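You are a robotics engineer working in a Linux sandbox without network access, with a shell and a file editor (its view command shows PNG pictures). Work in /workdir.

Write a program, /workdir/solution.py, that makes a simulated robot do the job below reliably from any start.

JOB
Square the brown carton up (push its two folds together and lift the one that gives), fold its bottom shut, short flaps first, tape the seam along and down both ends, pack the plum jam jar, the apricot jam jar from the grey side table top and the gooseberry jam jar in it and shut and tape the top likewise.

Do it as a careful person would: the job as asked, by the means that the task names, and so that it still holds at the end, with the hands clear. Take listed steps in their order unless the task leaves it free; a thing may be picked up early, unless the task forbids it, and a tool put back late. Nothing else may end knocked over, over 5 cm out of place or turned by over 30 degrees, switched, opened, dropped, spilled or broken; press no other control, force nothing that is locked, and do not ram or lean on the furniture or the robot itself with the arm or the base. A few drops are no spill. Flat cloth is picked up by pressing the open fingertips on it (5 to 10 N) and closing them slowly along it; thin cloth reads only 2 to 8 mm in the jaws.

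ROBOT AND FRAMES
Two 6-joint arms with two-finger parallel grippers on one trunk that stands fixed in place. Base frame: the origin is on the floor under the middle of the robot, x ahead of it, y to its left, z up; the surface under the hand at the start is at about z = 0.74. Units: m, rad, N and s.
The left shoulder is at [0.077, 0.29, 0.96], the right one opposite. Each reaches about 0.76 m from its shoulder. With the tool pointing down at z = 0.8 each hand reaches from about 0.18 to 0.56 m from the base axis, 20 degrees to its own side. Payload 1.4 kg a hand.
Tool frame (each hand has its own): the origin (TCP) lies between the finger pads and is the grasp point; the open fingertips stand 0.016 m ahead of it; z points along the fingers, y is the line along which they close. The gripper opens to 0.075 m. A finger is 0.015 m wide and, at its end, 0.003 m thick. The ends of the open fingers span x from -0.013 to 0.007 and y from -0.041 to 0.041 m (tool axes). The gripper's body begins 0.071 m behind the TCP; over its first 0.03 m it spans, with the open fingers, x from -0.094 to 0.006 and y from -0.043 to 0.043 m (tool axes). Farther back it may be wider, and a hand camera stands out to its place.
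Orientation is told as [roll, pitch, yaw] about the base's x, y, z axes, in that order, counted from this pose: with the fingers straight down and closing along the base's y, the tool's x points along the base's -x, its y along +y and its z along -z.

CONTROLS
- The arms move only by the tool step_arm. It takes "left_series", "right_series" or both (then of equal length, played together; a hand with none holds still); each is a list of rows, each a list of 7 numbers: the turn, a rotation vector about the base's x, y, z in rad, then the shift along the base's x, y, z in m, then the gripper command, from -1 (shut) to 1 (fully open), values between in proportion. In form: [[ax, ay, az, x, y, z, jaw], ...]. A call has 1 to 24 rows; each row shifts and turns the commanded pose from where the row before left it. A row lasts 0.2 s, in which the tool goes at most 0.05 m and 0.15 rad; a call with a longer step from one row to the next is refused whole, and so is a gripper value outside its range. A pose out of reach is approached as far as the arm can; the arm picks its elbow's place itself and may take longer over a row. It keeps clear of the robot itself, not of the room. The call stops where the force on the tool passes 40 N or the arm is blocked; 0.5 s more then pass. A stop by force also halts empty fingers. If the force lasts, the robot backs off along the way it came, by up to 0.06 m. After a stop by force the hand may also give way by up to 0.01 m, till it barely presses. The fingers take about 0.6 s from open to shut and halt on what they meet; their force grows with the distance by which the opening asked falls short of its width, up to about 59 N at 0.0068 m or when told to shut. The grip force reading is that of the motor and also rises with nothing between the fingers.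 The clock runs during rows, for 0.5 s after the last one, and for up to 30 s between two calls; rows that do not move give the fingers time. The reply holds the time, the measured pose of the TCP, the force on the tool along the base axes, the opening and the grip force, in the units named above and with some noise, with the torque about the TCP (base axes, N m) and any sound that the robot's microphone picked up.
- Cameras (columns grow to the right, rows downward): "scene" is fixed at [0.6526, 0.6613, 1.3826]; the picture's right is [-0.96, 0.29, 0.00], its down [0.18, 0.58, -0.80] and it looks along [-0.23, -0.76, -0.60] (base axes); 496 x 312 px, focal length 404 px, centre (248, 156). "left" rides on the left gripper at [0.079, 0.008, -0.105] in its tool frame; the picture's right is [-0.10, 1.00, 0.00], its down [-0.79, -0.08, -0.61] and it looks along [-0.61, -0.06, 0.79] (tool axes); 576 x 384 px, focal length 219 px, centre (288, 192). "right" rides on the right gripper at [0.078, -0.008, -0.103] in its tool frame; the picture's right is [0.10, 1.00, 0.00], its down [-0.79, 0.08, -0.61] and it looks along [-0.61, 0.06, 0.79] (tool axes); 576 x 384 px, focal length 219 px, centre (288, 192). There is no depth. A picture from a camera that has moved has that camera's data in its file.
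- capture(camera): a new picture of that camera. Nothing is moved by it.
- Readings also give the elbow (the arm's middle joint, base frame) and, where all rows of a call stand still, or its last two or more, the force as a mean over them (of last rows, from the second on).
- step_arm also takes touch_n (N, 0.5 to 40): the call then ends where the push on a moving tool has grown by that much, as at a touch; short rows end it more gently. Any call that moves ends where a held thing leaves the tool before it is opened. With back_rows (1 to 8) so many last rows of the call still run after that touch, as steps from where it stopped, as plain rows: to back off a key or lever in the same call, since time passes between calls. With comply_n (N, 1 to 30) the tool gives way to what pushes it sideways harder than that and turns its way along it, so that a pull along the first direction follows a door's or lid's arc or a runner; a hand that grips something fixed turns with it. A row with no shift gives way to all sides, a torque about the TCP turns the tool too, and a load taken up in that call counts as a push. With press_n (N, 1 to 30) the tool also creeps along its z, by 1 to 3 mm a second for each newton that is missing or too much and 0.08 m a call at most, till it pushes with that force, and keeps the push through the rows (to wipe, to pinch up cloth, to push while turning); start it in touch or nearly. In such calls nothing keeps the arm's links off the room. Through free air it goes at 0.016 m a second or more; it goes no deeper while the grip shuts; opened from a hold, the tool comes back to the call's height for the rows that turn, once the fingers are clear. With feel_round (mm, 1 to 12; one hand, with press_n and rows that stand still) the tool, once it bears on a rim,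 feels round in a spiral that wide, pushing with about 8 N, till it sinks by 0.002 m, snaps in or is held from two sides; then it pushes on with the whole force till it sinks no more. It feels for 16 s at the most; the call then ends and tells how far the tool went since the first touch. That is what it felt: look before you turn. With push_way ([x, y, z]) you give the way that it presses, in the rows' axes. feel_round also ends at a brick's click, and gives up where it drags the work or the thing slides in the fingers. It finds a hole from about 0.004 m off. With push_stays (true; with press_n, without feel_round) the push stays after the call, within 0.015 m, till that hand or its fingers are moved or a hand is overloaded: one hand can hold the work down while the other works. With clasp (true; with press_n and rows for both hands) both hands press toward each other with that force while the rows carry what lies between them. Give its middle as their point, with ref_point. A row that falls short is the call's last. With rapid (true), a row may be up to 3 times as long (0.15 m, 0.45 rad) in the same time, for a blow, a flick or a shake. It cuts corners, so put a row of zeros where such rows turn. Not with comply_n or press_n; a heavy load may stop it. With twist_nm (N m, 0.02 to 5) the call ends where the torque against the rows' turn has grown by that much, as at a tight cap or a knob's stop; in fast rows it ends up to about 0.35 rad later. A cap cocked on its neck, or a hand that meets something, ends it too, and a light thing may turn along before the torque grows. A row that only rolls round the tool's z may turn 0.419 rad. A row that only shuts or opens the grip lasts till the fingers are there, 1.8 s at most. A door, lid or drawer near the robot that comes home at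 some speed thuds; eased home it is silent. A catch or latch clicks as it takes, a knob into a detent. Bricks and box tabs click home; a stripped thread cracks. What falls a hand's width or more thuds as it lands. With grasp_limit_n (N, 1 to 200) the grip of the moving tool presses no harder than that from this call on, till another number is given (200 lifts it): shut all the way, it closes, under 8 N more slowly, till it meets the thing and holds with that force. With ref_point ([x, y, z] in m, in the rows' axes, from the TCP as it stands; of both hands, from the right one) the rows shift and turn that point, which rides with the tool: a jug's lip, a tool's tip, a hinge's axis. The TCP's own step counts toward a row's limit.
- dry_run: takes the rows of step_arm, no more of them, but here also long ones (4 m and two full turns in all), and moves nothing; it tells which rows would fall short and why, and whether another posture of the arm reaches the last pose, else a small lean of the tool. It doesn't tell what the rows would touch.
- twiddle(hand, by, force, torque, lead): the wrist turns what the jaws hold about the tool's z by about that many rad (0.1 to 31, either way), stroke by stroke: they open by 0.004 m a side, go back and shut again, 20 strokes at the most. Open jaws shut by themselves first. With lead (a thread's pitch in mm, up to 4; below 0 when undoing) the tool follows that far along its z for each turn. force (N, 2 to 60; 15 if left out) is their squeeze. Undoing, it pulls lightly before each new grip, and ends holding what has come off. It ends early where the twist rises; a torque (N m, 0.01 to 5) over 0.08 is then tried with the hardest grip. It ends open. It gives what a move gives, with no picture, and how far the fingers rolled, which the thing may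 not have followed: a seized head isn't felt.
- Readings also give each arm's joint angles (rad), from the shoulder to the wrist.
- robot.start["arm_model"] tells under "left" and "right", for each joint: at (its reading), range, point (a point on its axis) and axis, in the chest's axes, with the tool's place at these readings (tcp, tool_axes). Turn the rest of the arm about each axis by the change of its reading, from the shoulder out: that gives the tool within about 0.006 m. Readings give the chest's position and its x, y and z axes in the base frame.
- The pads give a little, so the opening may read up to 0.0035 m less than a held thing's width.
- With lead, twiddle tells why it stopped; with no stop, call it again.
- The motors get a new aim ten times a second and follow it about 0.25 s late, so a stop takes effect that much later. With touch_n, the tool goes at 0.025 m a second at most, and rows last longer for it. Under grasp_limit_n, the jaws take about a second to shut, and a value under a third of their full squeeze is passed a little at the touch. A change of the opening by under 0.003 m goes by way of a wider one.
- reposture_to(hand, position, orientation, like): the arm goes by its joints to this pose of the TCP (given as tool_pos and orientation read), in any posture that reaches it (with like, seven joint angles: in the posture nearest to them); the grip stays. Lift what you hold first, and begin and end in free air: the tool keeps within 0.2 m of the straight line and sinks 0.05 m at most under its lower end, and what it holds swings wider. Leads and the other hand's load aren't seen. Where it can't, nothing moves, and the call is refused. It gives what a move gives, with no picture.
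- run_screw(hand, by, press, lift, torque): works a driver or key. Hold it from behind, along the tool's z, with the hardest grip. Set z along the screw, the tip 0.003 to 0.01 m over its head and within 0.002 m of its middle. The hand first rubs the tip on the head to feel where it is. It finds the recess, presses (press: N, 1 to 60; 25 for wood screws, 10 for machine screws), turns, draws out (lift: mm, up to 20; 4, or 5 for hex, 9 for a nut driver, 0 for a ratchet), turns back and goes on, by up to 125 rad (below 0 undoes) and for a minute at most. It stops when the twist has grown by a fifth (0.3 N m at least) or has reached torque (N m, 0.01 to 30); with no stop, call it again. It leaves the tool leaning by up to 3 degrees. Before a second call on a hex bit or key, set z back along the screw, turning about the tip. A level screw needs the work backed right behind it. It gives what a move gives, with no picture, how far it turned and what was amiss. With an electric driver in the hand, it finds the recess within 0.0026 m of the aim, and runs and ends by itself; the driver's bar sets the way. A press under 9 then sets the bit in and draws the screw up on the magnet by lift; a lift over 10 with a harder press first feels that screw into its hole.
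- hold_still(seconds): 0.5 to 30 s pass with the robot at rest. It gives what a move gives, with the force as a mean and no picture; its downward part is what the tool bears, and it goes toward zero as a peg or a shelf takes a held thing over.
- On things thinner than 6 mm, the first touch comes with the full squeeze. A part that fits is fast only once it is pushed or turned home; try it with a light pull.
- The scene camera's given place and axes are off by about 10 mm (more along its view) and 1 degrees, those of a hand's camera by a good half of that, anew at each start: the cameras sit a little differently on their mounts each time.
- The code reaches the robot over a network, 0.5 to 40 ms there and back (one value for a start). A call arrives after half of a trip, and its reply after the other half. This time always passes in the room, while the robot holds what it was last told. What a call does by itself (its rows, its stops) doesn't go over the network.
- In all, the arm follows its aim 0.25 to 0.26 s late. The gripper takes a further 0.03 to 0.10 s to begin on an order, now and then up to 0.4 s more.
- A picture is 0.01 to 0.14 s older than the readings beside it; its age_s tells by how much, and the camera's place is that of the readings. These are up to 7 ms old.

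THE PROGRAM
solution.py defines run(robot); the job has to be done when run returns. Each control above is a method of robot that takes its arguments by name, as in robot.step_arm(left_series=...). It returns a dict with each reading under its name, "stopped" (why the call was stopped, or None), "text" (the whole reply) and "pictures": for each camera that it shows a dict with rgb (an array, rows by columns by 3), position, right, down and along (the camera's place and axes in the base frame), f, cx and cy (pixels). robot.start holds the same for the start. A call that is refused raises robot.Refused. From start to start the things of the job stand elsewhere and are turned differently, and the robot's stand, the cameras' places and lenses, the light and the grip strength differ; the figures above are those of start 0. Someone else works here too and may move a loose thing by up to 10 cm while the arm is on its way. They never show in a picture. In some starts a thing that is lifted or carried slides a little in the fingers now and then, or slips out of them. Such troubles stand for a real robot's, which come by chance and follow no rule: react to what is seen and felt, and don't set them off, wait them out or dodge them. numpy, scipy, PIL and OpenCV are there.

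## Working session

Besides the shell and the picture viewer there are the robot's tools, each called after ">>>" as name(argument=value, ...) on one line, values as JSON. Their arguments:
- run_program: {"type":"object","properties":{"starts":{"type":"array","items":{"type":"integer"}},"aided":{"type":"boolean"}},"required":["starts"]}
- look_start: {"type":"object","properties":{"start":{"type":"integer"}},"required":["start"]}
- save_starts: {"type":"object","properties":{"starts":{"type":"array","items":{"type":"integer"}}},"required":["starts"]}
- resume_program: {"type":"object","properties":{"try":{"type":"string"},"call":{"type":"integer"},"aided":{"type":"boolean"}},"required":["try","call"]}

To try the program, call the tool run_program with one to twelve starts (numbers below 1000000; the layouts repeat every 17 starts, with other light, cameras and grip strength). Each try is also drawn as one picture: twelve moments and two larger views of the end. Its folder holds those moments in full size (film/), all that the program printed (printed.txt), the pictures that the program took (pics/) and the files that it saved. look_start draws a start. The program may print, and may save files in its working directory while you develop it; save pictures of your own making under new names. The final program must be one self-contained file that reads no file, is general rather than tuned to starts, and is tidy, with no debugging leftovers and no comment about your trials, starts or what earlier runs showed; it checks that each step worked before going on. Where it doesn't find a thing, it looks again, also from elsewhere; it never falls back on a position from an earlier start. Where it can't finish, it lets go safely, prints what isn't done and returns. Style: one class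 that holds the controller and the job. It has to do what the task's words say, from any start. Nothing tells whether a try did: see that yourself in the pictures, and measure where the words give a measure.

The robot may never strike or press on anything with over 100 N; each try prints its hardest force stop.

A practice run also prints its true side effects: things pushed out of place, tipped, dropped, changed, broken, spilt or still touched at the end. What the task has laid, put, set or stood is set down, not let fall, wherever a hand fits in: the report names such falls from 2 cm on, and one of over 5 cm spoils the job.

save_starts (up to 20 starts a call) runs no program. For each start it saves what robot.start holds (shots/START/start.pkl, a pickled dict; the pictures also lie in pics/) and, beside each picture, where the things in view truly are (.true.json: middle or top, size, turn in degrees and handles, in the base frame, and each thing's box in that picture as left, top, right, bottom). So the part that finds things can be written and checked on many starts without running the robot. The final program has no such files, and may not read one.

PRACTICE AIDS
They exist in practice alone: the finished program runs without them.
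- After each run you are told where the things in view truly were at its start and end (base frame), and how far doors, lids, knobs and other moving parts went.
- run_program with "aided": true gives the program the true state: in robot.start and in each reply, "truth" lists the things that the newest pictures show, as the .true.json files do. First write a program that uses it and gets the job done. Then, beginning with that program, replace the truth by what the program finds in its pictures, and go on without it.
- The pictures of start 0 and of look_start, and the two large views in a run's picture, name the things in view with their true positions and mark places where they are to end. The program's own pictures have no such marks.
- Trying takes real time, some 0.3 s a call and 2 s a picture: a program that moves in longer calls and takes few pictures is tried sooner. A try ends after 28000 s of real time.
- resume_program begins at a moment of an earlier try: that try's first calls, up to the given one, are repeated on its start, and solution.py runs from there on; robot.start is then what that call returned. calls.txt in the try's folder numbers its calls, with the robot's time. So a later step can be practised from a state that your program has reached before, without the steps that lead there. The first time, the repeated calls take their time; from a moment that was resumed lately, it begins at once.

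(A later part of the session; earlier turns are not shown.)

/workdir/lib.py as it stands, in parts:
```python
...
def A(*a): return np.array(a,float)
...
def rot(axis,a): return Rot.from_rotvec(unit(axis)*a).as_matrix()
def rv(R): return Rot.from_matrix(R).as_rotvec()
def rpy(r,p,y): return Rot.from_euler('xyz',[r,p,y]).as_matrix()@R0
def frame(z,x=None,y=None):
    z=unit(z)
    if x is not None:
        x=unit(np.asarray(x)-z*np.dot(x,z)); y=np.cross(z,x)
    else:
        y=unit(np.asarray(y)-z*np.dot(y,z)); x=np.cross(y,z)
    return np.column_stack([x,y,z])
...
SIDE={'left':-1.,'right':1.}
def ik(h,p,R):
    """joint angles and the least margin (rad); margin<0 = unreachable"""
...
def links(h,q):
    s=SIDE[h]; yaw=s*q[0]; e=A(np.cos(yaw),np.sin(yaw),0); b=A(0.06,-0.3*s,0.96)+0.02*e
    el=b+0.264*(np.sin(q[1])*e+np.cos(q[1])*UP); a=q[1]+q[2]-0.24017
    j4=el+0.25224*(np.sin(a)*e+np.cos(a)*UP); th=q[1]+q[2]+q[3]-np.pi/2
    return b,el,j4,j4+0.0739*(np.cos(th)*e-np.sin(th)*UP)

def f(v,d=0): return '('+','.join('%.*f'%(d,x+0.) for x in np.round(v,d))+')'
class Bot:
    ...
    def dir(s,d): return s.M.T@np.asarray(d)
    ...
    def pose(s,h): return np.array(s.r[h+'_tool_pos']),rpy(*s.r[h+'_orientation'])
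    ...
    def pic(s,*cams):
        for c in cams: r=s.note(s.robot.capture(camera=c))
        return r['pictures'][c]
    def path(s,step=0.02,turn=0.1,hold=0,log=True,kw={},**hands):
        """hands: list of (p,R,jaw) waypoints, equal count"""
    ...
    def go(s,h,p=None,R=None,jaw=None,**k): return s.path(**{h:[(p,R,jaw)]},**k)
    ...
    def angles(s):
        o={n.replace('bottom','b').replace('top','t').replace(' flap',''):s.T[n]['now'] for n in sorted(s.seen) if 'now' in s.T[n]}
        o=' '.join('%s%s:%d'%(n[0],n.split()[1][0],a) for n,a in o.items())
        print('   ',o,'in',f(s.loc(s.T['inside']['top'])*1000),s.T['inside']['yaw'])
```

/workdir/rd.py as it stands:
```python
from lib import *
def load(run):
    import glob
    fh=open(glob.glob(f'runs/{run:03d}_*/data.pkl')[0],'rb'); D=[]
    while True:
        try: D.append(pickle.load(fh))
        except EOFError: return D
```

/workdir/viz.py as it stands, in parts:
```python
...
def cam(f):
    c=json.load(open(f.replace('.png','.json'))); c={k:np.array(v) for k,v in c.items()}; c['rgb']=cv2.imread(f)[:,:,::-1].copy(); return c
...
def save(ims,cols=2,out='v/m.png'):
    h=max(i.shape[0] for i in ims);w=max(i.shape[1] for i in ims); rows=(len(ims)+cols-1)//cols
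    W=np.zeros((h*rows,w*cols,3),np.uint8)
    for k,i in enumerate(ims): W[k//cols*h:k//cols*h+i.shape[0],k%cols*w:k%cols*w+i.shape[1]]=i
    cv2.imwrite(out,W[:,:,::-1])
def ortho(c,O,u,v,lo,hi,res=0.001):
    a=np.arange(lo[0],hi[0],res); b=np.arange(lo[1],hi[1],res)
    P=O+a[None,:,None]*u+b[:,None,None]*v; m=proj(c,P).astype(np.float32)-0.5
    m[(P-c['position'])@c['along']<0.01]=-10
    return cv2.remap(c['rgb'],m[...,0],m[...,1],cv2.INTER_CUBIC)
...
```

>>> run_program(starts=[0], aided=true)

```text
start 0: the program ran to its end; ended at 13 s after 13 calls; force stops 0; side effects: none; picture: runs/006_start0/film.png
truly, at the start (base frame, m): brown carton middle [0.425, -0.12, 0.742], turned -135.0 degrees; plum jam jar middle [0.693, 0.174, 0.771], turned -81.0 degrees; brown carton inside top [0.395, -0.09, 0.813], turned -135.0 degrees; apricot jam jar middle [0.568, 0.063, 0.771], turned 64.0 degrees; gooseberry jam jar middle [0.657, -0.061, 0.771], turned 150.0 degrees; brown carton back bottom flap middle [0.267, -0.159, 0.751], turned to 0.0 degrees (shut 90.0, open 0.0); brown carton back wall middle [0.326, -0.218, 0.751], turned to 178.0 degrees (shut 90.0, open 0.0); brown carton front bottom flap middle [0.366, -0.06, 0.742], turned to 0.0 degrees (shut 90.0, open 0.0); brown carton left bottom flap middle [0.39, -0.042, 0.748], turned to 0.0 degrees (shut 90.0, open 0.0); brown carton left wall middle [0.446, -0.099, 0.748], turned to 2.0 degrees (shut 90.0, open 0.0); brown carton back top flap middle [0.385, -0.278, 0.751], turned to 0.0 degrees (shut 90.0, open 0.0); brown carton front top flap middle [0.484, -0.179, 0.742], turned to 0.0 degrees (shut 90.0, open 0.0); brown carton left top flap middle [0.503, -0.155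, 0.748], turned to 0.0 degrees (shut 90.0, open 0.0); red tape gun middle [0.247, -0.416, 0.769], turned -40.0 degrees; carton leaflet middle [0.632, -0.392, 0.873], turned -135.0 degrees
truly, at the end (base frame, m): brown carton middle [0.425, -0.12, 0.742], turned -135.0 degrees; plum jam jar middle [0.693, 0.174, 0.771], turned -81.0 degrees; brown carton inside top [0.395, -0.09, 0.813], turned -135.0 degrees; apricot jam jar middle [0.568, 0.063, 0.771], turned 64.0 degrees; gooseberry jam jar middle [0.657, -0.061, 0.771], turned 150.0 degrees; brown carton right wall middle [0.304, -0.24, 0.744], turned to 2.0 degrees (shut 90.0, open 0.0); brown carton left wall middle [0.446, -0.099, 0.748], turned to 2.0 degrees (shut 90.0, open 0.0); brown carton back wall middle [0.326, -0.218, 0.751], turned to 178.0 degrees (shut 90.0, open 0.0); brown carton left bottom flap middle [0.39, -0.042, 0.748], turned to 0.0 degrees (shut 90.0, open 0.0); brown carton right bottom flap middle [0.248, -0.183, 0.744], turned to -0.0 degrees (shut 90.0, open 0.0); brown carton left top flap middle [0.503, -0.155, 0.748], turned to 0.0 degrees (shut 90.0, open 0.0); brown carton back bottom flap middle [0.267, -0.159, 0.751], turned to 0.0 degrees (shut 90.0, open 0.0); brown carton back top flap middle [0.385, -0.278, 0.751], turned to 0.0 degrees (shut 90.0, open 0.0); brown carton front bottom flap middle [0.366, -0.06, 0.742], turned to 0.0 degrees (shut 90.0, open 0.0); red tape gun middle [0.247, -0.416, 0.769], turned -40.0 degrees; brown carton front top flap middle [0.484, -0.179, 0.742], turned to 0.0 degrees (shut 90.0, open 0.0)
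truly, parts that move: brown carton back bottom flap turns from 90 (shut) to 0 (open) degrees: 0 at the start, 0 to 0 on the way, 0 at the end; brown carton back wall turns from 90 (shut) to 0 (open) degrees: 178 at the start, 178 to 178 on the way, 178 at the end; brown carton front bottom flap turns from 90 (shut) to 0 (open) degrees: 0 at the start, 0 to 0 on the way, 0 at the end; brown carton left bottom flap turns from 90 (shut) to 0 (open) degrees: 0 at the start, 0 to 0 on the way, 0 at the end; brown carton left wall turns from 90 (shut) to 0 (open) degrees: 2 at the start, 2 to 2 on the way, 2 at the end; brown carton back top flap turns from 90 (shut) to 0 (open) degrees: 0 at the start, 0 to 0 on the way, 0 at the end; brown carton front top flap turns from 90 (shut) to 0 (open) degrees: 0 at the start, 0 to 0 on the way, 0 at the end; brown carton left top flap turns from 90 (shut) to 0 (open) degrees: 0 at the start, 0 to 0 on the way, 0 at the end
t6.3 |l p(122,-9,24) e(0,1,4) r(0,0,0) F(-3,-9,1) w0.0 |r p(-262,0,22) e(0,0,2) r(0,0,0) F(0,-1,1) w0.0
STOP None ["right hand out of reach, approached as far as the arm can: row 1 (row 1: the arm would meet the robot's body; short by 0.004 m and 0.0 rad)"]
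t7.1 |l p(122,-7,23) e(0,0,0) r(0,0,0) F(1,0,3) w0.0 |r p(-262,0,22) e(0,0,0) r(0,0,0) F(0,1,1) w0.0
STOP None ["right hand out of reach, approached as far as the arm can: row 1 (row 1: the arm would meet the robot's body; short by 0.006 m and 0.0 rad)"]
t7.8 |l p(121,-7,23) e(0,0,0) r(0,0,0) F(-1,-2,5) w0.0 |r p(-262,0,22) e(0,0,0) r(0,0,0) F(0,0,1) w0.0
t8.6 |r p(-262,-1,32) e(0,-1,-2) r(0,0,0) F(0,1,-2) w0.0 |l p(121,-7,23) e(0,0,-4) r(0,0,0) F(-1,-3,2) w0.0
t9.5 |l p(119,-7,24) e(4,0,-3) r(0,0,0) F(2,2,3) w0.0 |r p(-257,-1,33) e(0,-1,-1) r(0,0,0) F(-2,3,-2) w0.0
    bb:0 bt:0 bw:178 fb:0 ft:0 lb:0 lt:0 lw:2 in (0,-42,73) -135.0
t10.4 |l p(118,-7,24) e(9,0,-3) r(-1,0,0) F(3,1,2) w0.0 |r p(-252,-1,33) e(0,-1,-1) r(0,0,0) F(-1,-1,0) w0.0
    bb:0 bt:0 bw:178 fb:0 ft:0 lb:0 lt:0 lw:2 in (0,-42,73) -135.0
t11.4 |l p(117,-6,24) e(14,1,-3) r(-1,1,1) F(4,5,2) w0.0 |r p(-247,-1,34) e(0,-1,0) r(0,0,0) F(0,-1,1) w0.0
    bb:0 bt:0 bw:178 fb:0 ft:0 lb:0 lt:0 lw:2 in (0,-42,73) -135.0
t12.3 |l p(117,-7,24) e(19,0,-3) r(-1,2,1) F(5,3,3) w0.0 |r p(-242,-2,34) e(0,-2,0) r(1,0,0) F(-2,1,-2) w0.0
    bb:0 bt:0 bw:178 fb:0 ft:0 lb:0 lt:0 lw:2 in (0,-42,73) -135.0
t13.3 |l p(106,-5,24) e(14,2,-2) r(-1,2,1) F(2,2,1) w0.0 |r p(-237,-2,35) e(0,-1,1) r(0,0,0) F(-1,-1,2) w0.0
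    bb:0 bt:0 bw:178 fb:0 ft:0 lb:0 lt:0 lw:2 in (0,-42,73) -135.0
```

```bash
cd /workdir; cat > solution.py <<'E'
import sys; sys.path.insert(0,'/workdir')
from lib import *
import time
def run(robot):
    b=Bot(robot); rng=np.random.default_rng(0); out=[]
    p0,Ra=b.cmd['right']; t0=time.time()
    while len(out)<150:
        R=rot([*rng.normal(size=2),0],rng.uniform(0,1.2))@rpy(0,0,rng.uniform(-2,2))
        p=A(0.42,rng.uniform(-0.55,-0.15),rng.uniform(0.75,0.9)); d=A(-0.3,0,0)
        if ik('right',p,R)[1]<0.1 or ik('right',p+d/2,R)[1]<0.05: continue
        r=robot.dry_run(right_series=[[0,0,0,*(A(0.42,-0.3,0.9)-p0),1],[*rv(R@Ra.T),*(p-A(0.42,-0.3,0.9)),1],[0,0,0,*d,1]])
        out.append((p,R,r['text']))
    pickle.dump(out,open('dry.pkl','wb')); print(time.time()-t0, r.keys())
    for o in out[:4]: print(o[2])
E
```

```text
(no output)
```

>>> run_program(starts=[2], aided=true)

```text
start 2: the program ran to its end; ended at 4 s after 150 calls; force stops 0; side effects: none; picture: runs/007_start2/film.png
truly, at the start (base frame, m): plum jam jar middle [0.383, 0.275, 0.771], turned 109.0 degrees; brown carton inside top [0.395, 0.121, 0.813], turned -103.0 degrees; apricot jam jar middle [0.593, 0.385, 0.771], turned 123.0 degrees; gooseberry jam jar middle [0.34, 0.402, 0.771], turned 23.0 degrees; brown carton back bottom flap middle [0.323, -0.006, 0.751], turned to 0.0 degrees (shut 90.0, open 0.0); brown carton right bottom flap middle [0.32, -0.036, 0.744], turned to -0.0 degrees (shut 90.0, open 0.0); brown carton back wall middle [0.404, -0.025, 0.751], turned to 178.0 degrees (shut 90.0, open 0.0); brown carton right wall middle [0.398, -0.055, 0.744], turned to 2.0 degrees (shut 90.0, open 0.0); brown carton front bottom flap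 middle [0.355, 0.13, 0.742], turned to 0.0 degrees (shut 90.0, open 0.0); brown carton left bottom flap middle [0.365, 0.158, 0.748], turned to 0.0 degrees (shut 90.0, open 0.0); brown carton back top flap middle [0.486, -0.044, 0.751], turned to 0.0 degrees (shut 90.0, open 0.0); brown carton right top flap middle [0.475, -0.073, 0.744], turned to -0.0 degrees (shut 90.0, open 0.0); brown carton left wall middle [0.443, 0.14, 0.748], turned to 2.0 degrees (shut 90.0, open 0.0); brown carton front top flap middle [0.518, 0.092, 0.742], turned to 0.0 degrees (shut 90.0, open 0.0); brown carton left top flap middle [0.521, 0.122, 0.748], turned to 0.0 degrees (shut 90.0, open 0.0); red tape gun middle [0.439, -0.239, 0.769], turned 8.0 degrees
truly, at the end (base frame, m): plum jam jar middle [0.383, 0.275, 0.771], turned 109.0 degrees; brown carton inside top [0.395, 0.121, 0.813], turned -103.0 degrees; apricot jam jar middle [0.593, 0.385, 0.771], turned 123.0 degrees; gooseberry jam jar middle [0.34, 0.402, 0.771], turned 23.0 degrees; brown carton back bottom flap middle [0.323, -0.006, 0.751], turned to 0.0 degrees (shut 90.0, open 0.0); brown carton right bottom flap middle [0.32, -0.036, 0.744], turned to -0.0 degrees (shut 90.0, open 0.0); brown carton back wall middle [0.404, -0.025, 0.751], turned to 178.0 degrees (shut 90.0, open 0.0); brown carton right wall middle [0.398, -0.055, 0.744], turned to 2.0 degrees (shut 90.0, open 0.0); brown carton front bottom flap middle [0.355, 0.13, 0.742], turned to 0.0 degrees (shut 90.0, open 0.0); brown carton left bottom flap middle [0.365, 0.158, 0.748], turned to 0.0 degrees (shut 90.0, open 0.0); brown carton back top flap middle [0.486, -0.044, 0.751], turned to 0.0 degrees (shut 90.0, open 0.0); brown carton right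 top flap middle [0.475, -0.073, 0.744], turned to -0.0 degrees (shut 90.0, open 0.0); brown carton left wall middle [0.443, 0.14, 0.748], turned to 2.0 degrees (shut 90.0, open 0.0); brown carton front top flap middle [0.518, 0.092, 0.742], turned to 0.0 degrees (shut 90.0, open 0.0); brown carton left top flap middle [0.521, 0.122, 0.748], turned to 0.0 degrees (shut 90.0, open 0.0); red tape gun middle [0.439, -0.239, 0.769], turned 8.0 degrees
truly, parts that move: brown carton back bottom flap turns from 90 (shut) to 0 (open) degrees: 0 at the start, 0 to 0 on the way, 0 at the end; brown carton right bottom flap turns from 90 (shut) to 0 (open) degrees: -0 at the start, -0 to -0 on the way, -0 at the end; brown carton back wall turns from 90 (shut) to 0 (open) degrees: 178 at the start, 178 to 178 on the way, 178 at the end; brown carton right wall turns from 90 (shut) to 0 (open) degrees: 2 at the start, 2 to 2 on the way, 2 at the end; brown carton front bottom flap turns from 90 (shut) to 0 (open) degrees: 0 at the start, 0 to 0 on the way, 0 at the end; brown carton left bottom flap turns from 90 (shut) to 0 (open) degrees: 0 at the start, 0 to 0 on the way, 0 at the end; brown carton back top flap turns from 90 (shut) to 0 (open) degrees: 0 at the start, 0 to 0 on the way, 0 at the end; brown carton right top flap turns from 90 (shut) to 0 (open) degrees: -0 at the start, -0 to -0 on the way, -0 at the end
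48.113524198532104 dict_keys(['stopped', 'text', 'right hand would fall short', 'truth', 'pictures'])
right hand would fall short: row 3 (row 3: the arm would meet the robot's body; short by 0.089 m and 0.0 rad; no clear posture reaches the last pose from here)
right hand would fall short: row 3 (row 3: the arm would meet the robot's body; short by 0.09 m and 0.0 rad; no clear posture reaches the last pose from here)
right hand would fall short: row 3 (row 3: the arm would meet the robot's body; short by 0.099 m and 0.0 rad; no clear posture reaches the last pose from here)
right hand would fall short: row 3 (row 3: the arm would meet the robot's body; short by 0.155 m and 0.0 rad; no clear posture reaches the last pose from here)
```

```bash
cd /workdir; cat > body.py <<'E'
from lib import *
def hand_spheres(h,w=0.075):
    S=[]
    for sy in (-1,1):
        y=sy*w/2
        for x,z,t in ((-0.003,0.012,0.003),(-0.003,-0.02,0.005),(-0.018,-0.02,0.005),(-0.004,-0.06,0.009),(-0.035,-0.05,0.009),(-0.06,-0.064,0.009),(-0.082,-0.07,0.009)):
            S.append((x,y+sy*t,z,max(t,0.005)))
        for x in (-0.005,-0.044,-0.083): S.append((x,sy*0.034,-0.086,0.013))
    for z in (-0.11,-0.14,-0.166): S.append((-0.044,0,z,0.031))
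    S.append((0.079,-0.008*SIDE[h],-0.104,0.018)); S.append((0.04,0,-0.12,0.008))
    return np.array(S)
def boxdist(P,lo,hi):
    d=np.maximum(np.array(lo)-P,P-np.array(hi)); return np.linalg.norm(np.maximum(d,0),axis=-1)+np.minimum(d.max(-1),0)
E
python3 - <<'E'
from body import *
import re,collections
out=pickle.load(open('runs/007_start2/dry.pkl','rb')); S=hand_spheres('right')
res=[];cnt=collections.Counter()
for p,R,t in out:
    m=re.search(r'\(row (\d): (.*?); short by ([\d.]+)',t)
    if not m: cnt['ok']+=1; continue
    cnt[m[1]+m[2]]+=1
    if m[1]=='3' and 'body' in m[2]:
        q=p+A(-0.3+float(m[3]),0,0); P=q+S[:,:3]@R.T
        d=boxdist(P,(-0.06,-0.415,0.82),(0.165,0.415,0.86))-S[:,3]; k=d.argmin()
        res.append((k,d[k],*P[k],*ik('right',q,R)[0][1:3]))
print(cnt)
res=np.array(res)
for k in np.unique(res[:,0]):
    r=res[res[:,0]==k]; print(int(k),S[int(k)],len(r),np.sort(r[:,1]*1000).round(0))
E
```

```text
Counter({"3the arm would meet the robot's body": 128, 'ok': 17, '3joint 6 at its end (1 is at the shoulder)': 5})
0 [-0.003  -0.0405  0.012   0.005 ] 17 [-4. -4. -2. -1.  1.  1.  3.  3.  4.  4.  5.  7.  9. 18. 21. 21. 35.]
1 [-0.003  -0.0425 -0.02    0.005 ] 9 [ 2.  3.  4.  5.  5.  8.  9. 18. 72.]
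3 [-0.004  -0.0465 -0.06    0.009 ] 8 [ 6.  8.  8.  9. 10. 10. 12. 18.]
4 [-0.035  -0.0465 -0.05    0.009 ] 4 [ 5.  5.  9. 10.]
5 [-0.06   -0.0465 -0.064   0.009 ] 1 [8.]
6 [-0.082  -0.0465 -0.07    0.009 ] 6 [4. 4. 5. 7. 8. 9.]
7 [-0.005 -0.034 -0.086  0.013] 1 [25.]
10 [-0.003   0.0405  0.012   0.005 ] 23 [-4. -2. -1. -1. -1.  1.  1.  1.  1.  3.  4.  5.  6.  7.  7.  9. 12. 14. 14. 14. 16. 19. 22.]
11 [-0.003   0.0425 -0.02    0.005 ] 4 [ 3.  6.  8. 22.]
13 [-0.004   0.0465 -0.06    0.009 ] 13 [ 2.  5.  8.  9.  9.  9.  9. 10. 11. 16. 20. 23. 34.]
14 [-0.035   0.0465 -0.05    0.009 ] 4 [ 7.  8. 10. 11.]
15 [-0.06    0.0465 -0.064   0.009 ] 1 [18.]
16 [-0.082   0.0465 -0.07    0.009 ] 5 [ 9. 11. 11. 11. 20.]
17 [-0.005  0.034 -0.086  0.013] 4 [-5.  9. 10. 14.]
18 [-0.044  0.034 -0.086  0.013] 1 [8.]
20 [-0.044  0.    -0.11   0.031] 1 [-2.]
22 [-0.044  0.    -0.166  0.031] 1 [4.]
23 [ 0.079 -0.008 -0.104  0.018] 24 [-13. -11.  -9.  -9.  -5.  -4.  -3.  -2.  -1.  -1.   2.   2.   3.   6.   7.  11.  12.  13.  15.  16.  17.  32.  34.  36.]
24 [ 0.04   0.    -0.12   0.008] 1 [16.]
```

```bash
cd /workdir; python3 - <<'E'
from body import *
import re
from scipy.optimize import least_squares
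out=pickle.load(open('runs/007_start2/dry.pkl','rb')); S=hand_spheres('right')
Ps=[]
for p,R,t in out:
    m=re.search(r'\(row (\d): (.*?); short by ([\d.]+)',t)
    if m and m[1]=='3' and 'body' in m[2]:
        q=p+A(-0.3+float(m[3]),0,0); Ps.append(q+S[:,:3]@R.T)
Ps=np.array(Ps)
def res(x):
    r=S[:,3].copy(); r[23]=x[4]
    return (boxdist(Ps,(-0.06,-x[1],x[2]),(x[0],x[1],x[3]))-r).min(1)-x[5]
o=least_squares(res,[0.165,0.415,0.82,0.86,0.018,0.008],loss='soft_l1',f_scale=0.003); print(o.x); print(np.percentile(res(o.x)*1000,[0,5,25,50,75,95,100]))
r=res(o.x)
for i in np.argsort(-r)[:6]: print(r[i].round(3),Ps[i][0],Ps[i][23],Ps[i][22])
E
```

```text
[ 0.2828  0.5451  0.7015  0.9765  0.0141 -0.1115]
[-14.3173  -9.883   -3.7537  -0.4273   3.5481  16.304   49.9426]
0.05 [ 0.245  -0.33    0.8676] [ 0.1409 -0.3322  0.9696] [ 0.2389 -0.3963  1.0425]
0.033 [ 0.2637 -0.3446  0.835 ] [ 0.1417 -0.3252  0.9123] [ 0.2315 -0.2931  1.0119]
0.031 [ 0.2169 -0.455   0.8833] [ 0.1244 -0.3457  0.9103] [ 0.2342 -0.2929  0.9752]
0.031 [ 0.1632 -0.4686  0.9012] [ 0.14   -0.3253  0.9137] [ 0.2496 -0.3332  0.9972]
0.027 [ 0.2031 -0.323   0.8704] [ 0.1211 -0.2603  0.9732] [ 0.2176 -0.3128  1.0567]
0.026 [ 0.2438 -0.3684  0.9045] [ 0.1442 -0.2703  0.9456] [ 0.2501 -0.1832  0.9303]
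```

```bash
cd /workdir; cat > solution.py <<'E'
import sys; sys.path.insert(0,'/workdir')
from lib import *
def run(robot):
    b=Bot(robot)
    a=np.radians(77); u=A(np.cos(a),np.sin(a),0); v=np.cross(u,UP); F=A(0.395,0.121,0.74)+0.042*v
    b.O=F; b.M=np.column_stack([u,v,UP])
    RL=frame(-u*np.sin(0.25)-UP*np.cos(0.25),x=-v)
    RR=frame(u*np.sin(0.3)-UP*np.cos(0.3),x=-v)
    pl=F+u*0.122+UP*0.06; pr=F-u*0.262+UP*0.06
    b.path(left=[(pl+UP*0.08,RL,-1),(pl,)],right=[(pr+UP*0.08,RR,-1),(pr,)],log=0)
    for d in (0.04,0.015):
        b.path(left=[(b.cmd['left'][0]-UP*d,)],right=[(b.cmd['right'][0]-UP*d,)],step=0.005)
    b.path(**{h:[(b.cmd[h][0]+UP*(b.pose(h)[0][2]-b.cmd[h][0][2]-0.001),)] for h in SIDE})
    for i in range(4):
        b.path(left=[(b.cmd['left'][0]-u*0.008,)],right=[(b.cmd['right'][0]+u*0.008,)],step=0.003); b.angles()
    b.pic('scene','left','right')
    p0=b.cmd['right'][0]
    for ph in np.radians([5,10,20,30,45,60]):
        b.go('right',p0+0.14*(UP*np.sin(ph)+u*(1-np.cos(ph))),step=0.004); b.angles()
    b.pic('scene','left','right')
E
```

```text
(no output)
```

>>> run_program(starts=[2], aided=true)

```text
start 2: the program ran to its end; ended at 24 s after 20 calls; force stops 0; side effects: jam carton right is still touched; jam carton left is still touched; picture: runs/008_start2/film.png
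truly, at the start (base frame, m): plum jam jar middle [0.383, 0.275, 0.771], turned 109.0 degrees; brown carton inside top [0.395, 0.121, 0.813], turned -103.0 degrees; apricot jam jar middle [0.593, 0.385, 0.771], turned 123.0 degrees; gooseberry jam jar middle [0.34, 0.402, 0.771], turned 23.0 degrees; brown carton back bottom flap middle [0.323, -0.006, 0.751], turned to 0.0 degrees (shut 90.0, open 0.0); brown carton right bottom flap middle [0.32, -0.036, 0.744], turned to -0.0 degrees (shut 90.0, open 0.0); brown carton back wall middle [0.404, -0.025, 0.751], turned to 178.0 degrees (shut 90.0, open 0.0); brown carton right wall middle [0.398, -0.055, 0.744], turned to 2.0 degrees (shut 90.0, open 0.0); brown carton front bottom flap middle [0.355, 0.13, 0.742], turned to 0.0 degrees (shut 90.0, open 0.0); brown carton left bottom flap middle [0.365, 0.158, 0.748], turned to 0.0 degrees (shut 90.0, open 0.0); brown carton back top flap middle [0.486, -0.044, 0.751], turned to 0.0 degrees (shut 90.0, open 0.0); brown carton right top flap middle [0.475, -0.073, 0.744], turned to -0.0 degrees (shut 90.0, open 0.0); brown carton left wall middle [0.443, 0.14, 0.748], turned to 2.0 degrees (shut 90.0, open 0.0); brown carton front top flap middle [0.518, 0.092, 0.742], turned to 0.0 degrees (shut 90.0, open 0.0); brown carton left top flap middle [0.521, 0.122, 0.748], turned to 0.0 degrees (shut 90.0, open 0.0); red tape gun middle [0.439, -0.239, 0.769], turned 8.0 degrees
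truly, at the end (base frame, m): brown carton middle [0.437, 0.117, 0.775], turned -104.0 degrees; plum jam jar middle [0.383, 0.275, 0.771], turned 109.0 degrees; brown carton inside top [0.402, 0.151, 0.843], turned -104.0 degrees; apricot jam jar middle [0.593, 0.385, 0.771], turned 123.0 degrees; brown carton left wall middle [0.444, 0.146, 0.771], turned to 2.0 degrees (shut 90.0, open 0.0); brown carton right wall middle [0.397, -0.038, 0.834], turned to 2.0 degrees (shut 90.0, open 0.0); brown carton left bottom flap middle [0.367, 0.166, 0.771], turned to 0.0 degrees (shut 90.0, open 0.0); brown carton left top flap middle [0.522, 0.127, 0.772], turned to 0.0 degrees (shut 90.0, open 0.0); brown carton back wall middle [0.405, -0.008, 0.83], turned to 178.0 degrees (shut 90.0, open 0.0); brown carton right top flap middle [0.474, -0.057, 0.835], turned to -0.0 degrees (shut 90.0, open 0.0); brown carton right bottom flap middle [0.32, -0.018, 0.834], turned to -0.0 degrees (shut 90.0, open 0.0); brown carton front top flap middle [0.518, 0.096, 0.776], turned to 0.0 degrees (shut 90.0, open 0.0); brown carton back top flap middle [0.486, -0.029, 0.831], turned to 0.0 degrees (shut 90.0, open 0.0); brown carton back bottom flap middle [0.323, 0.013, 0.83], turned to 0.0 degrees (shut 90.0, open 0.0); red tape gun middle [0.442, -0.243, 0.769], turned 6.0 degrees; carton leaflet middle [0.681, 0.099, 0.873], turned -85.0 degrees
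truly, parts that move: brown carton back bottom flap turns from 90 (shut) to 0 (open) degrees: 0 at the start, 0 to 0 on the way, 0 at the end; brown carton right bottom flap turns from 90 (shut) to 0 (open) degrees: -0 at the start, -0 to -0 on the way, -0 at the end; brown carton back wall turns from 90 (shut) to 0 (open) degrees: 178 at the start, 178 to 178 on the way, 178 at the end; brown carton right wall turns from 90 (shut) to 0 (open) degrees: 2 at the start, 2 to 2 on the way, 2 at the end; brown carton front bottom flap turns from 90 (shut) to 0 (open) degrees: 0 at the start, 0 to 0 on the way, 0 at the end; brown carton left bottom flap turns from 90 (shut) to 0 (open) degrees: 0 at the start, 0 to 0 on the way, 0 at the end; brown carton back top flap turns from 90 (shut) to 0 (open) degrees: 0 at the start, 0 to 0 on the way, 0 at the end; brown carton right top flap turns from 90 (shut) to 0 (open) degrees: -0 at the start, -0 to -0 on the way, -0 at the end
t5.7 |l p(125,0,22) e(3,0,2) r(0,0,0) F(-1,-2,2) w0.0 |r p(-261,1,23) e(1,1,3) r(0,0,0) F(-1,-3,2) w0.0
t6.8 |l p(124,1,16) e(2,1,11) r(0,0,0) F(-1,-5,6) w0.0 |r p(-256,4,17) e(6,4,12) r(-1,1,0) F(0,-4,8) w0.0
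t7.6 |l p(124,0,17) e(2,0,2) r(0,0,0) F(1,3,-1) w0.0 |r p(-257,4,19) e(5,4,3) r(-1,1,0) F(1,-3,3) w0.0
t8.7 |l p(119,2,17) e(5,2,2) r(0,0,0) F(3,7,1) w0.0 |r p(-253,3,20) e(1,3,4) r(-1,1,0) F(-1,-2,2) w0.0
    bb:0 bt:0 bw:178 fb:0 ft:0 lb:0 lt:0 lw:2 rb:0 rt:0 rw:2 in (0,-42,73) -103.0
t9.8 |l p(116,1,17) e(10,1,2) r(0,1,0) F(3,3,0) w0.0 |r p(-246,1,19) e(0,1,3) r(0,1,0) F(-1,-2,1) w0.0
    bb:0 bt:0 bw:178 fb:0 ft:0 lb:0 lt:0 lw:2 rb:0 rt:0 rw:2 in (0,-42,73) -103.0
t10.9 |l p(109,2,17) e(11,2,2) r(0,2,0) F(3,4,2) w0.0 |r p(-238,1,19) e(0,1,3) r(0,0,0) F(0,1,0) w0.0
    bb:0 bt:0 bw:178 fb:0 ft:0 lb:0 lt:0 lw:2 rb:0 rt:0 rw:2 in (0,-41,74) -103.0
t12.1 |l p(103,2,17) e(13,2,2) r(0,2,0) F(3,2,1) w0.0 |r p(-237,0,18) e(-7,0,2) r(0,-1,0) F(-5,-3,3) w0.0
    bb:0 bt:0 bw:178 fb:0 ft:0 lb:0 lt:0 lw:2 rb:0 rt:0 rw:2 in (0,-41,74) -103.0
t13.5 |r p(-237,-3,24) e(-8,-3,-5) r(1,-1,0) F(-2,1,-2) w0.0
    bb:0 bt:0 bw:178 fb:0 ft:0 lb:0 lt:0 lw:2 rb:0 rw:2 in (0,-41,74) -103.0
t14.9 |r p(-237,-4,35) e(-9,-4,-6) r(1,-2,0) F(-2,-1,-2) w0.0
    bb:0 bt:0 bw:178 fb:0 ft:0 lb:0 lt:0 lw:2 rb:0 rw:2 in (0,-41,74) -103.0
t16.8 |r p(-234,-5,57) e(-13,-5,-7) r(1,-3,0) F(-3,-1,-2) w0.0
    bb:0 bt:0 bw:178 fb:0 ft:0 lb:0 lt:0 lw:2 rb:0 rw:2 in (0,-41,74) -103.0
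t18.7 |r p(-230,-5,78) e(-19,-5,-8) r(2,-4,0) F(-4,-1,-2) w0.0
    bb:0 bt:0 bw:178 fb:0 ft:0 lb:0 lt:0 lw:2 rb:0 rw:2 in (0,-41,74) -103.0
t21.3 |r p(-222,-7,106) e(-33,-7,-9) r(2,-7,0) F(-8,0,-1) w0.0
    bb:0 bt:0 bw:178 fb:0 ft:0 lb:0 lt:0 lw:2 rb:0 rw:2 in (0,-41,74) -103.0
t23.8 |r p(-211,-6,132) e(-51,-6,-6) r(2,-11,-1) F(-12,-3,3) w0.0
    bb:0 bt:0 bw:178 fb:0 ft:0 lb:0 lt:0 lw:2 rb:0 rw:2 in (0,-41,74) -103.0
```

```bash
cd /workdir; cat >> lib.py <<'E'

def fk(h,q):
    s=SIDE[h]; b,el,j4,w=links(h,q); yaw=s*q[0]; th=q[1]+q[2]+q[3]-np.pi/2
    Z=rot(UP,yaw); z=Z@A(np.sin(q[4])*np.cos(th),s*np.cos(q[4]),-np.sin(q[4])*np.sin(th)); x0=Z@A(-np.sin(th),0,-np.cos(th))
    R=rot(z,s*q[5])@frame(z,x=x0); return w+R@A(0.044,0,0.1663),R
def jac(h,q):
    p,R=fk(h,q); J=np.zeros((6,6))
    for i in range(6):
        d=q.copy(); d[i]+=1e-5; p2,R2=fk(h,d); J[:3,i]=(p2-p)/1e-5; J[3:,i]=rv(R2@R.T)/1e-5
    return J
def joints(r,h): return np.array(r[h+'_joint angles'])[[0,1,3,4,5,6]]
E
python3 - <<'E'
from rd import *
D=load(8)+load(2+1)[:0] if 0 else load(8)
for h in SIDE:
  print(h)
  for c,r in D:
    q=joints(r,h); qc=ik(h,*c[h])[0]; tau=-jac(h,q).T@np.r_[r[h+'_ft_force'],r[h+'_wrist_torque']]
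    print(f((qc-q)*1000),f(tau,2))
E
```

```text
left
(2,8,0,-5,-7,-5) (-0.35,0.28,-1.27,-1.48,0.07,-0.12)
(4,3,6,-11,-5,-2) (-0.37,0.03,-0.69,-0.77,0.16,-0.13)
(2,21,9,-28,-5,-2) (-0.19,1.40,-0.70,-1.45,0.14,-0.08)
(2,2,5,-8,-5,-2) (0.32,0.39,1.05,0.77,-0.16,0.03)
(8,1,12,-10,-7,7) (0.82,1.87,2.69,1.54,-0.20,0.15)
(15,-1,14,-12,-17,15) (1.24,0.70,1.11,0.71,-0.45,0.20)
(15,0,13,-10,-27,14) (1.00,1.61,1.77,0.79,-0.36,0.16)
(16,1,13,-13,-28,16) (1.39,0.91,1.14,0.61,-0.40,0.16)
(16,1,13,-11,-30,18) (1.63,0.99,1.21,0.61,-0.51,0.15)
(16,1,13,-11,-30,18) (1.67,0.67,1.08,0.68,-0.60,0.22)
(16,1,13,-11,-30,16) (1.57,0.84,0.80,0.28,-0.55,0.17)
(16,1,13,-11,-30,16) (1.08,0.61,0.68,0.27,-0.32,0.12)
(16,1,11,-11,-32,16) (1.57,0.83,0.99,0.47,-0.48,0.16)
(16,3,11,-11,-35,16) (1.61,1.22,0.99,0.27,-0.46,0.13)
right
(-4,5,5,-8,-3,0) (-0.16,0.57,0.17,-0.17,0.17,0.00)
(-3,7,6,-11,-3,2) (-0.15,0.31,-0.67,-0.56,0.05,0.01)
(-3,30,11,-19,12,2) (-0.62,2.18,0.23,-0.52,0.34,-0.04)
(-3,1,9,8,12,2) (-0.81,0.56,-0.33,-0.38,0.33,-0.04)
(3,10,1,-1,6,5) (-0.05,0.48,-0.38,-0.30,0.01,0.11)
(2,8,-1,-1,8,7) (-0.34,-0.17,-0.80,-0.48,0.07,0.07)
(3,9,-2,-3,6,7) (0.19,0.13,0.25,0.12,-0.03,0.03)
(10,10,-7,-17,-8,12) (0.41,0.06,-1.42,-1.03,-0.08,0.24)
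(6,-9,-6,-12,-12,12) (0.78,-0.93,-0.71,-0.12,-0.43,0.12)
(7,-10,-6,-17,-14,10) (0.21,-0.87,-1.02,-0.41,-0.22,0.15)
(12,-11,-8,-31,-23,16) (0.59,-0.97,-1.36,-0.58,-0.35,0.17)
(16,-11,-10,-48,-38,20) (0.93,-1.18,-1.47,-0.58,-0.61,0.24)
(25,-3,-15,-91,-73,28) (2.17,-0.86,-1.75,-1.05,-1.07,0.35)
(39,9,-16,-149,-113,43) (2.37,0.14,-2.48,-2.45,-1.13,0.50)
```

```bash
cd /workdir; cat >> lib.py <<'E'
KP=A(80,80,80,10,10,10)
def loaded(h,p,R,F,at=None):
    """command that holds pose p,R while exerting F at point `at`"""
    q=ik(h,p,R)[0]; F=np.asarray(F,float); T=np.zeros(3) if at is None else np.cross(at-p,F)
    return fk(h,q+jac(h,q).T@np.r_[F,T]/KP)
def exerted(b,h,at=None):
    """force the hand exerts at point `at`, from the joints' give"""
    p,R=b.pose(h); q=ik(h,p,R)[0]; tau=KP*(ik(h,*b.cmd[h])[0]-q); J=jac(h,q); r=np.zeros(3) if at is None else at-p
    Jp=J[:3]+np.cross(J[3:].T,r).T; W=1/A(0.5,0.6,0.5,0.08,0.08,0.08)
    return np.linalg.lstsq(Jp.T*W[:,None],tau*W,rcond=None)[0]
TIP=A(-0.003,0,0.016)
E
cat > solution.py <<'E'
import sys; sys.path.insert(0,'/workdir')
from lib import *
def run(robot):
    b=Bot(robot)
    a=np.radians(77); u=A(np.cos(a),np.sin(a),0); v=np.cross(u,UP); F=A(0.395,0.121,0.74)+0.042*v
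    b.O=F; b.M=np.column_stack([u,v,UP])
    t=0.7; sg={'left':-1,'right':1}
    R={h:frame(sg[h]*u*np.sin(t)-UP*np.cos(t),x=-v) for h in SIDE}
    P={'left':F+u*0.115-v*0.01-R['left']@TIP,'right':F-u*0.255-v*0.025-R['right']@TIP}
    b.path(**{h:[(P[h]+UP*0.12,R[h],-1),(P[h]+UP*0.03,)] for h in SIDE},log=0)
    b.path(**{h:[(*loaded(h,P[h],R[h],-3*UP),)] for h in SIDE},step=0.005)
    for h in SIDE: P[h][2]=b.pose(h)[0][2]; P[h]=P[h]+sg[h]*u*0.013
    b.pic('scene')
    for N in (5,10,15,20,25,30,35):
        b.path(**{h:[(*loaded(h,P[h],R[h],sg[h]*u*N-UP*(1 if h=='left' else -1)),)] for h in SIDE},step=0.004,turn=0.03); b.angles()
        print(f(b.dir(exerted(b,'left')),1),f(b.dir(exerted(b,'right')),1))
        if b.T['left wall']['now']>10: break
    b.pic('scene')
E
```

```text
(no output)
```

>>> run_program(starts=[2], aided=true)

```text
start 2: the program ran to its end; ended at 19 s after 11 calls; force stops 0; side effects: none; picture: runs/009_start2/film.png
truly, at the start (base frame, m): plum jam jar middle [0.383, 0.275, 0.771], turned 109.0 degrees; brown carton inside top [0.395, 0.121, 0.813], turned -103.0 degrees; apricot jam jar middle [0.593, 0.385, 0.771], turned 123.0 degrees; gooseberry jam jar middle [0.34, 0.402, 0.771], turned 23.0 degrees; brown carton back bottom flap middle [0.323, -0.006, 0.751], turned to 0.0 degrees (shut 90.0, open 0.0); brown carton right bottom flap middle [0.32, -0.036, 0.744], turned to -0.0 degrees (shut 90.0, open 0.0); brown carton back wall middle [0.404, -0.025, 0.751], turned to 178.0 degrees (shut 90.0, open 0.0); brown carton right wall middle [0.398, -0.055, 0.744], turned to 2.0 degrees (shut 90.0, open 0.0); brown carton front bottom flap middle [0.355, 0.13, 0.742], turned to 0.0 degrees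 (shut 90.0, open 0.0); brown carton left bottom flap middle [0.365, 0.158, 0.748], turned to 0.0 degrees (shut 90.0, open 0.0); brown carton back top flap middle [0.486, -0.044, 0.751], turned to 0.0 degrees (shut 90.0, open 0.0); brown carton right top flap middle [0.475, -0.073, 0.744], turned to -0.0 degrees (shut 90.0, open 0.0); brown carton left wall middle [0.443, 0.14, 0.748], turned to 2.0 degrees (shut 90.0, open 0.0); brown carton front top flap middle [0.518, 0.092, 0.742], turned to 0.0 degrees (shut 90.0, open 0.0); brown carton left top flap middle [0.521, 0.122, 0.748], turned to 0.0 degrees (shut 90.0, open 0.0); red tape gun middle [0.439, -0.239, 0.769], turned 8.0 degrees
truly, at the end (base frame, m): plum jam jar middle [0.383, 0.275, 0.771], turned 109.0 degrees; brown carton inside top [0.373, 0.046, 0.813], turned -90.0 degrees; apricot jam jar middle [0.593, 0.385, 0.771], turned 123.0 degrees; gooseberry jam jar middle [0.34, 0.402, 0.771], turned 23.0 degrees; brown carton left wall middle [0.416, 0.076, 0.748], turned to 2.0 degrees (shut 90.0, open 0.0); brown carton left bottom flap middle [0.336, 0.076, 0.748], turned to 0.0 degrees (shut 90.0, open 0.0); brown carton back wall middle [0.414, -0.094, 0.751], turned to 178.0 degrees (shut 90.0, open 0.0); brown carton front bottom flap middle [0.332, 0.046, 0.742], turned to -0.0 degrees (shut 90.0, open 0.0); brown carton back bottom flap middle [0.331, -0.094, 0.751], turned to 0.0 degrees (shut 90.0, open 0.0); brown carton left top flap middle [0.496, 0.075, 0.748], turned to 0.0 degrees (shut 90.0, open 0.0); brown carton right wall middle [0.414, -0.125, 0.744], turned to 2.0 degrees (shut 90.0, open 0.0); brown carton right bottom flap middle [0.334, -0.124, 0.744], turned to -0.0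 degrees (shut 90.0, open 0.0); brown carton front top flap middle [0.499, 0.045, 0.742], turned to -0.0 degrees (shut 90.0, open 0.0); brown carton back top flap middle [0.498, -0.095, 0.751], turned to 0.0 degrees (shut 90.0, open 0.0); red tape gun middle [0.459, -0.253, 0.769], turned -4.0 degrees; carton leaflet middle [0.681, 0.099, 0.873], turned -85.0 degrees
truly, parts that move: brown carton back bottom flap turns from 90 (shut) to 0 (open) degrees: 0 at the start, 0 to 0 on the way, 0 at the end; brown carton right bottom flap turns from 90 (shut) to 0 (open) degrees: -0 at the start, -0 to -0 on the way, -0 at the end; brown carton back wall turns from 90 (shut) to 0 (open) degrees: 178 at the start, 178 to 178 on the way, 178 at the end; brown carton right wall turns from 90 (shut) to 0 (open) degrees: 2 at the start, 2 to 2 on the way, 2 at the end; brown carton front bottom flap turns from 90 (shut) to 0 (open) degrees: 0 at the start, 0 to 0 on the way, -0 at the end; brown carton left bottom flap turns from 90 (shut) to 0 (open) degrees: 0 at the start, 0 to 0 on the way, 0 at the end; brown carton back top flap turns from 90 (shut) to 0 (open) degrees: 0 at the start, 0 to 0 on the way, 0 at the end; brown carton right top flap turns from 90 (shut) to 0 (open) degrees: -0 at the start, -0 to -0 on the way, -0 at the end
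t6.1 |l p(126,-13,16) e(-3,1,15) r(0,-1,0) F(-2,-3,5) w0.0 |r p(-258,-11,27) e(13,20,22) r(-6,4,2) F(-1,-4,12) w0.0
t9.3 |l p(97,-17,18) e(4,0,-2) r(0,1,0) F(-2,-4,1) w0.0 |r p(-237,-23,38) e(0,1,-2) r(0,0,0) F(0,3,-1) w0.0
    bb:0 bt:0 bw:178 fb:0 ft:0 lb:0 lt:0 lw:2 rb:0 in (-16,-43,73) -102.0
(-0.8,0.1,0.0) (-0.3,-0.1,0.8)
t11.0 |l p(79,-23,25) e(6,-2,-3) r(0,1,0) F(1,-1,-1) w0.0 |r p(-225,-21,47) e(-1,0,-3) r(0,0,0) F(0,0,-1) w0.0
    bb:0 bt:0 bw:178 fb:0 ft:0 lb:0 lt:0 lw:2 rb:0 in (-36,-43,76) -99.0
(-1.6,0.5,0.4) (-0.5,0.0,0.9)
t12.7 |l p(60,-26,33) e(5,-2,-2) r(0,1,-1) F(0,-5,1) w0.0 |r p(-212,-20,58) e(-1,-1,-4) r(0,-1,0) F(0,1,-1) w0.0
    bb:0 bt:0 bw:178 fb:0 ft:0 lb:0 lt:0 lw:2 rb:0 in (-59,-41,82) -95.0
(-1.9,0.7,0.1) (-0.8,0.1,1.2)
t14.5 |l p(42,-30,42) e(5,-2,-3) r(0,1,0) F(4,6,-4) w0.0 |r p(-200,-20,70) e(-2,-1,-5) r(0,-1,0) F(1,0,-2) w0.0
    bb:0 bt:0 bw:178 fb:0 ft:0 lb:0 lt:0 lw:2 rb:0 in (-81,-40,88) -92.0
(-1.7,0.6,0.3) (-0.7,-0.1,1.4)
t16.0 |l p(20,-33,53) e(0,-1,-1) r(0,0,0) F(-3,-7,2) w0.0 |r p(-189,-20,83) e(-1,-1,-4) r(0,0,0) F(1,3,-2) w0.0
    bb:0 bt:0 bw:178 fb:0 ft:0 lb:0 lt:0 lw:2 rb:0 in (-78,-47,73) -90.0
(0.1,0.1,0.5) (-0.9,-0.3,0.6)
t17.6 |l p(4,-35,64) e(0,0,0) r(0,0,0) F(4,8,-3) w0.0 |r p(-178,-21,96) e(-2,0,-4) r(0,-1,0) F(2,4,-4) w0.0
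    bb:0 bt:0 bw:178 fb:0 ft:0 lb:0 lt:0 lw:2 rb:0 in (-78,-47,73) -90.0
(0.1,-0.4,0.3) (-0.2,-0.2,0.8)
t19.1 |l p(-10,-39,74) e(1,0,0) r(0,0,0) F(1,3,-2) w0.0 |r p(-168,-23,108) e(-1,0,-5) r(0,-1,0) F(1,1,0) w0.0
    bb:0 bt:0 bw:178 fb:0 ft:0 lb:0 lt:0 lw:2 rb:0 in (-78,-47,73) -90.0
(-0.6,0.1,0.1) (-0.3,0.0,0.9)
```

```bash
cd /workdir; python3 - <<'E'
from viz import *
ims=[]
def grid(im,lo,res):
    for k in range(-20,21,2):
        x=int((k*0.01-lo[0])/res); y=int((k*0.01-lo[1])/res)
        col=(0,255,255) if k%10==0 else (0,110,255)
        im[:,x:x+1][::3]=col if 0<=x else 0; im[y:y+1][:,::3]=col if 0<=y else 0
    return im
a=np.radians(-40); X=A(np.cos(a),np.sin(a),0); Y=np.cross(UP,X)
for fn,z in (('003_right',0.795),('009_right',0.795),('011_right',0.795),('011_right',0.743)):
    c=cam(f'runs/002_start0/pics/{fn}.png'); ims.append(grid(ortho(c,A(0.247,-0.416,z),X,Y,(-0.18,-0.1),(0.18,0.1),0.0004),(-0.18,-0.1),0.0004)[::-1].copy())
a=np.radians(8); X=A(np.cos(a),np.sin(a),0); Y=np.cross(UP,X)
for fn,z in (('shots/2/pics/000_scene.png',0.795),('shots/2/pics/000_right.png',0.785)):
    c=cam(fn); ims.append(grid(ortho(c,A(0.439,-0.239,z),X,Y,(-0.18,-0.1),(0.18,0.1),0.0004),(-0.18,-0.1),0.0004)[::-1].copy())
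save(ims)
E
```

```text
(no output)
```

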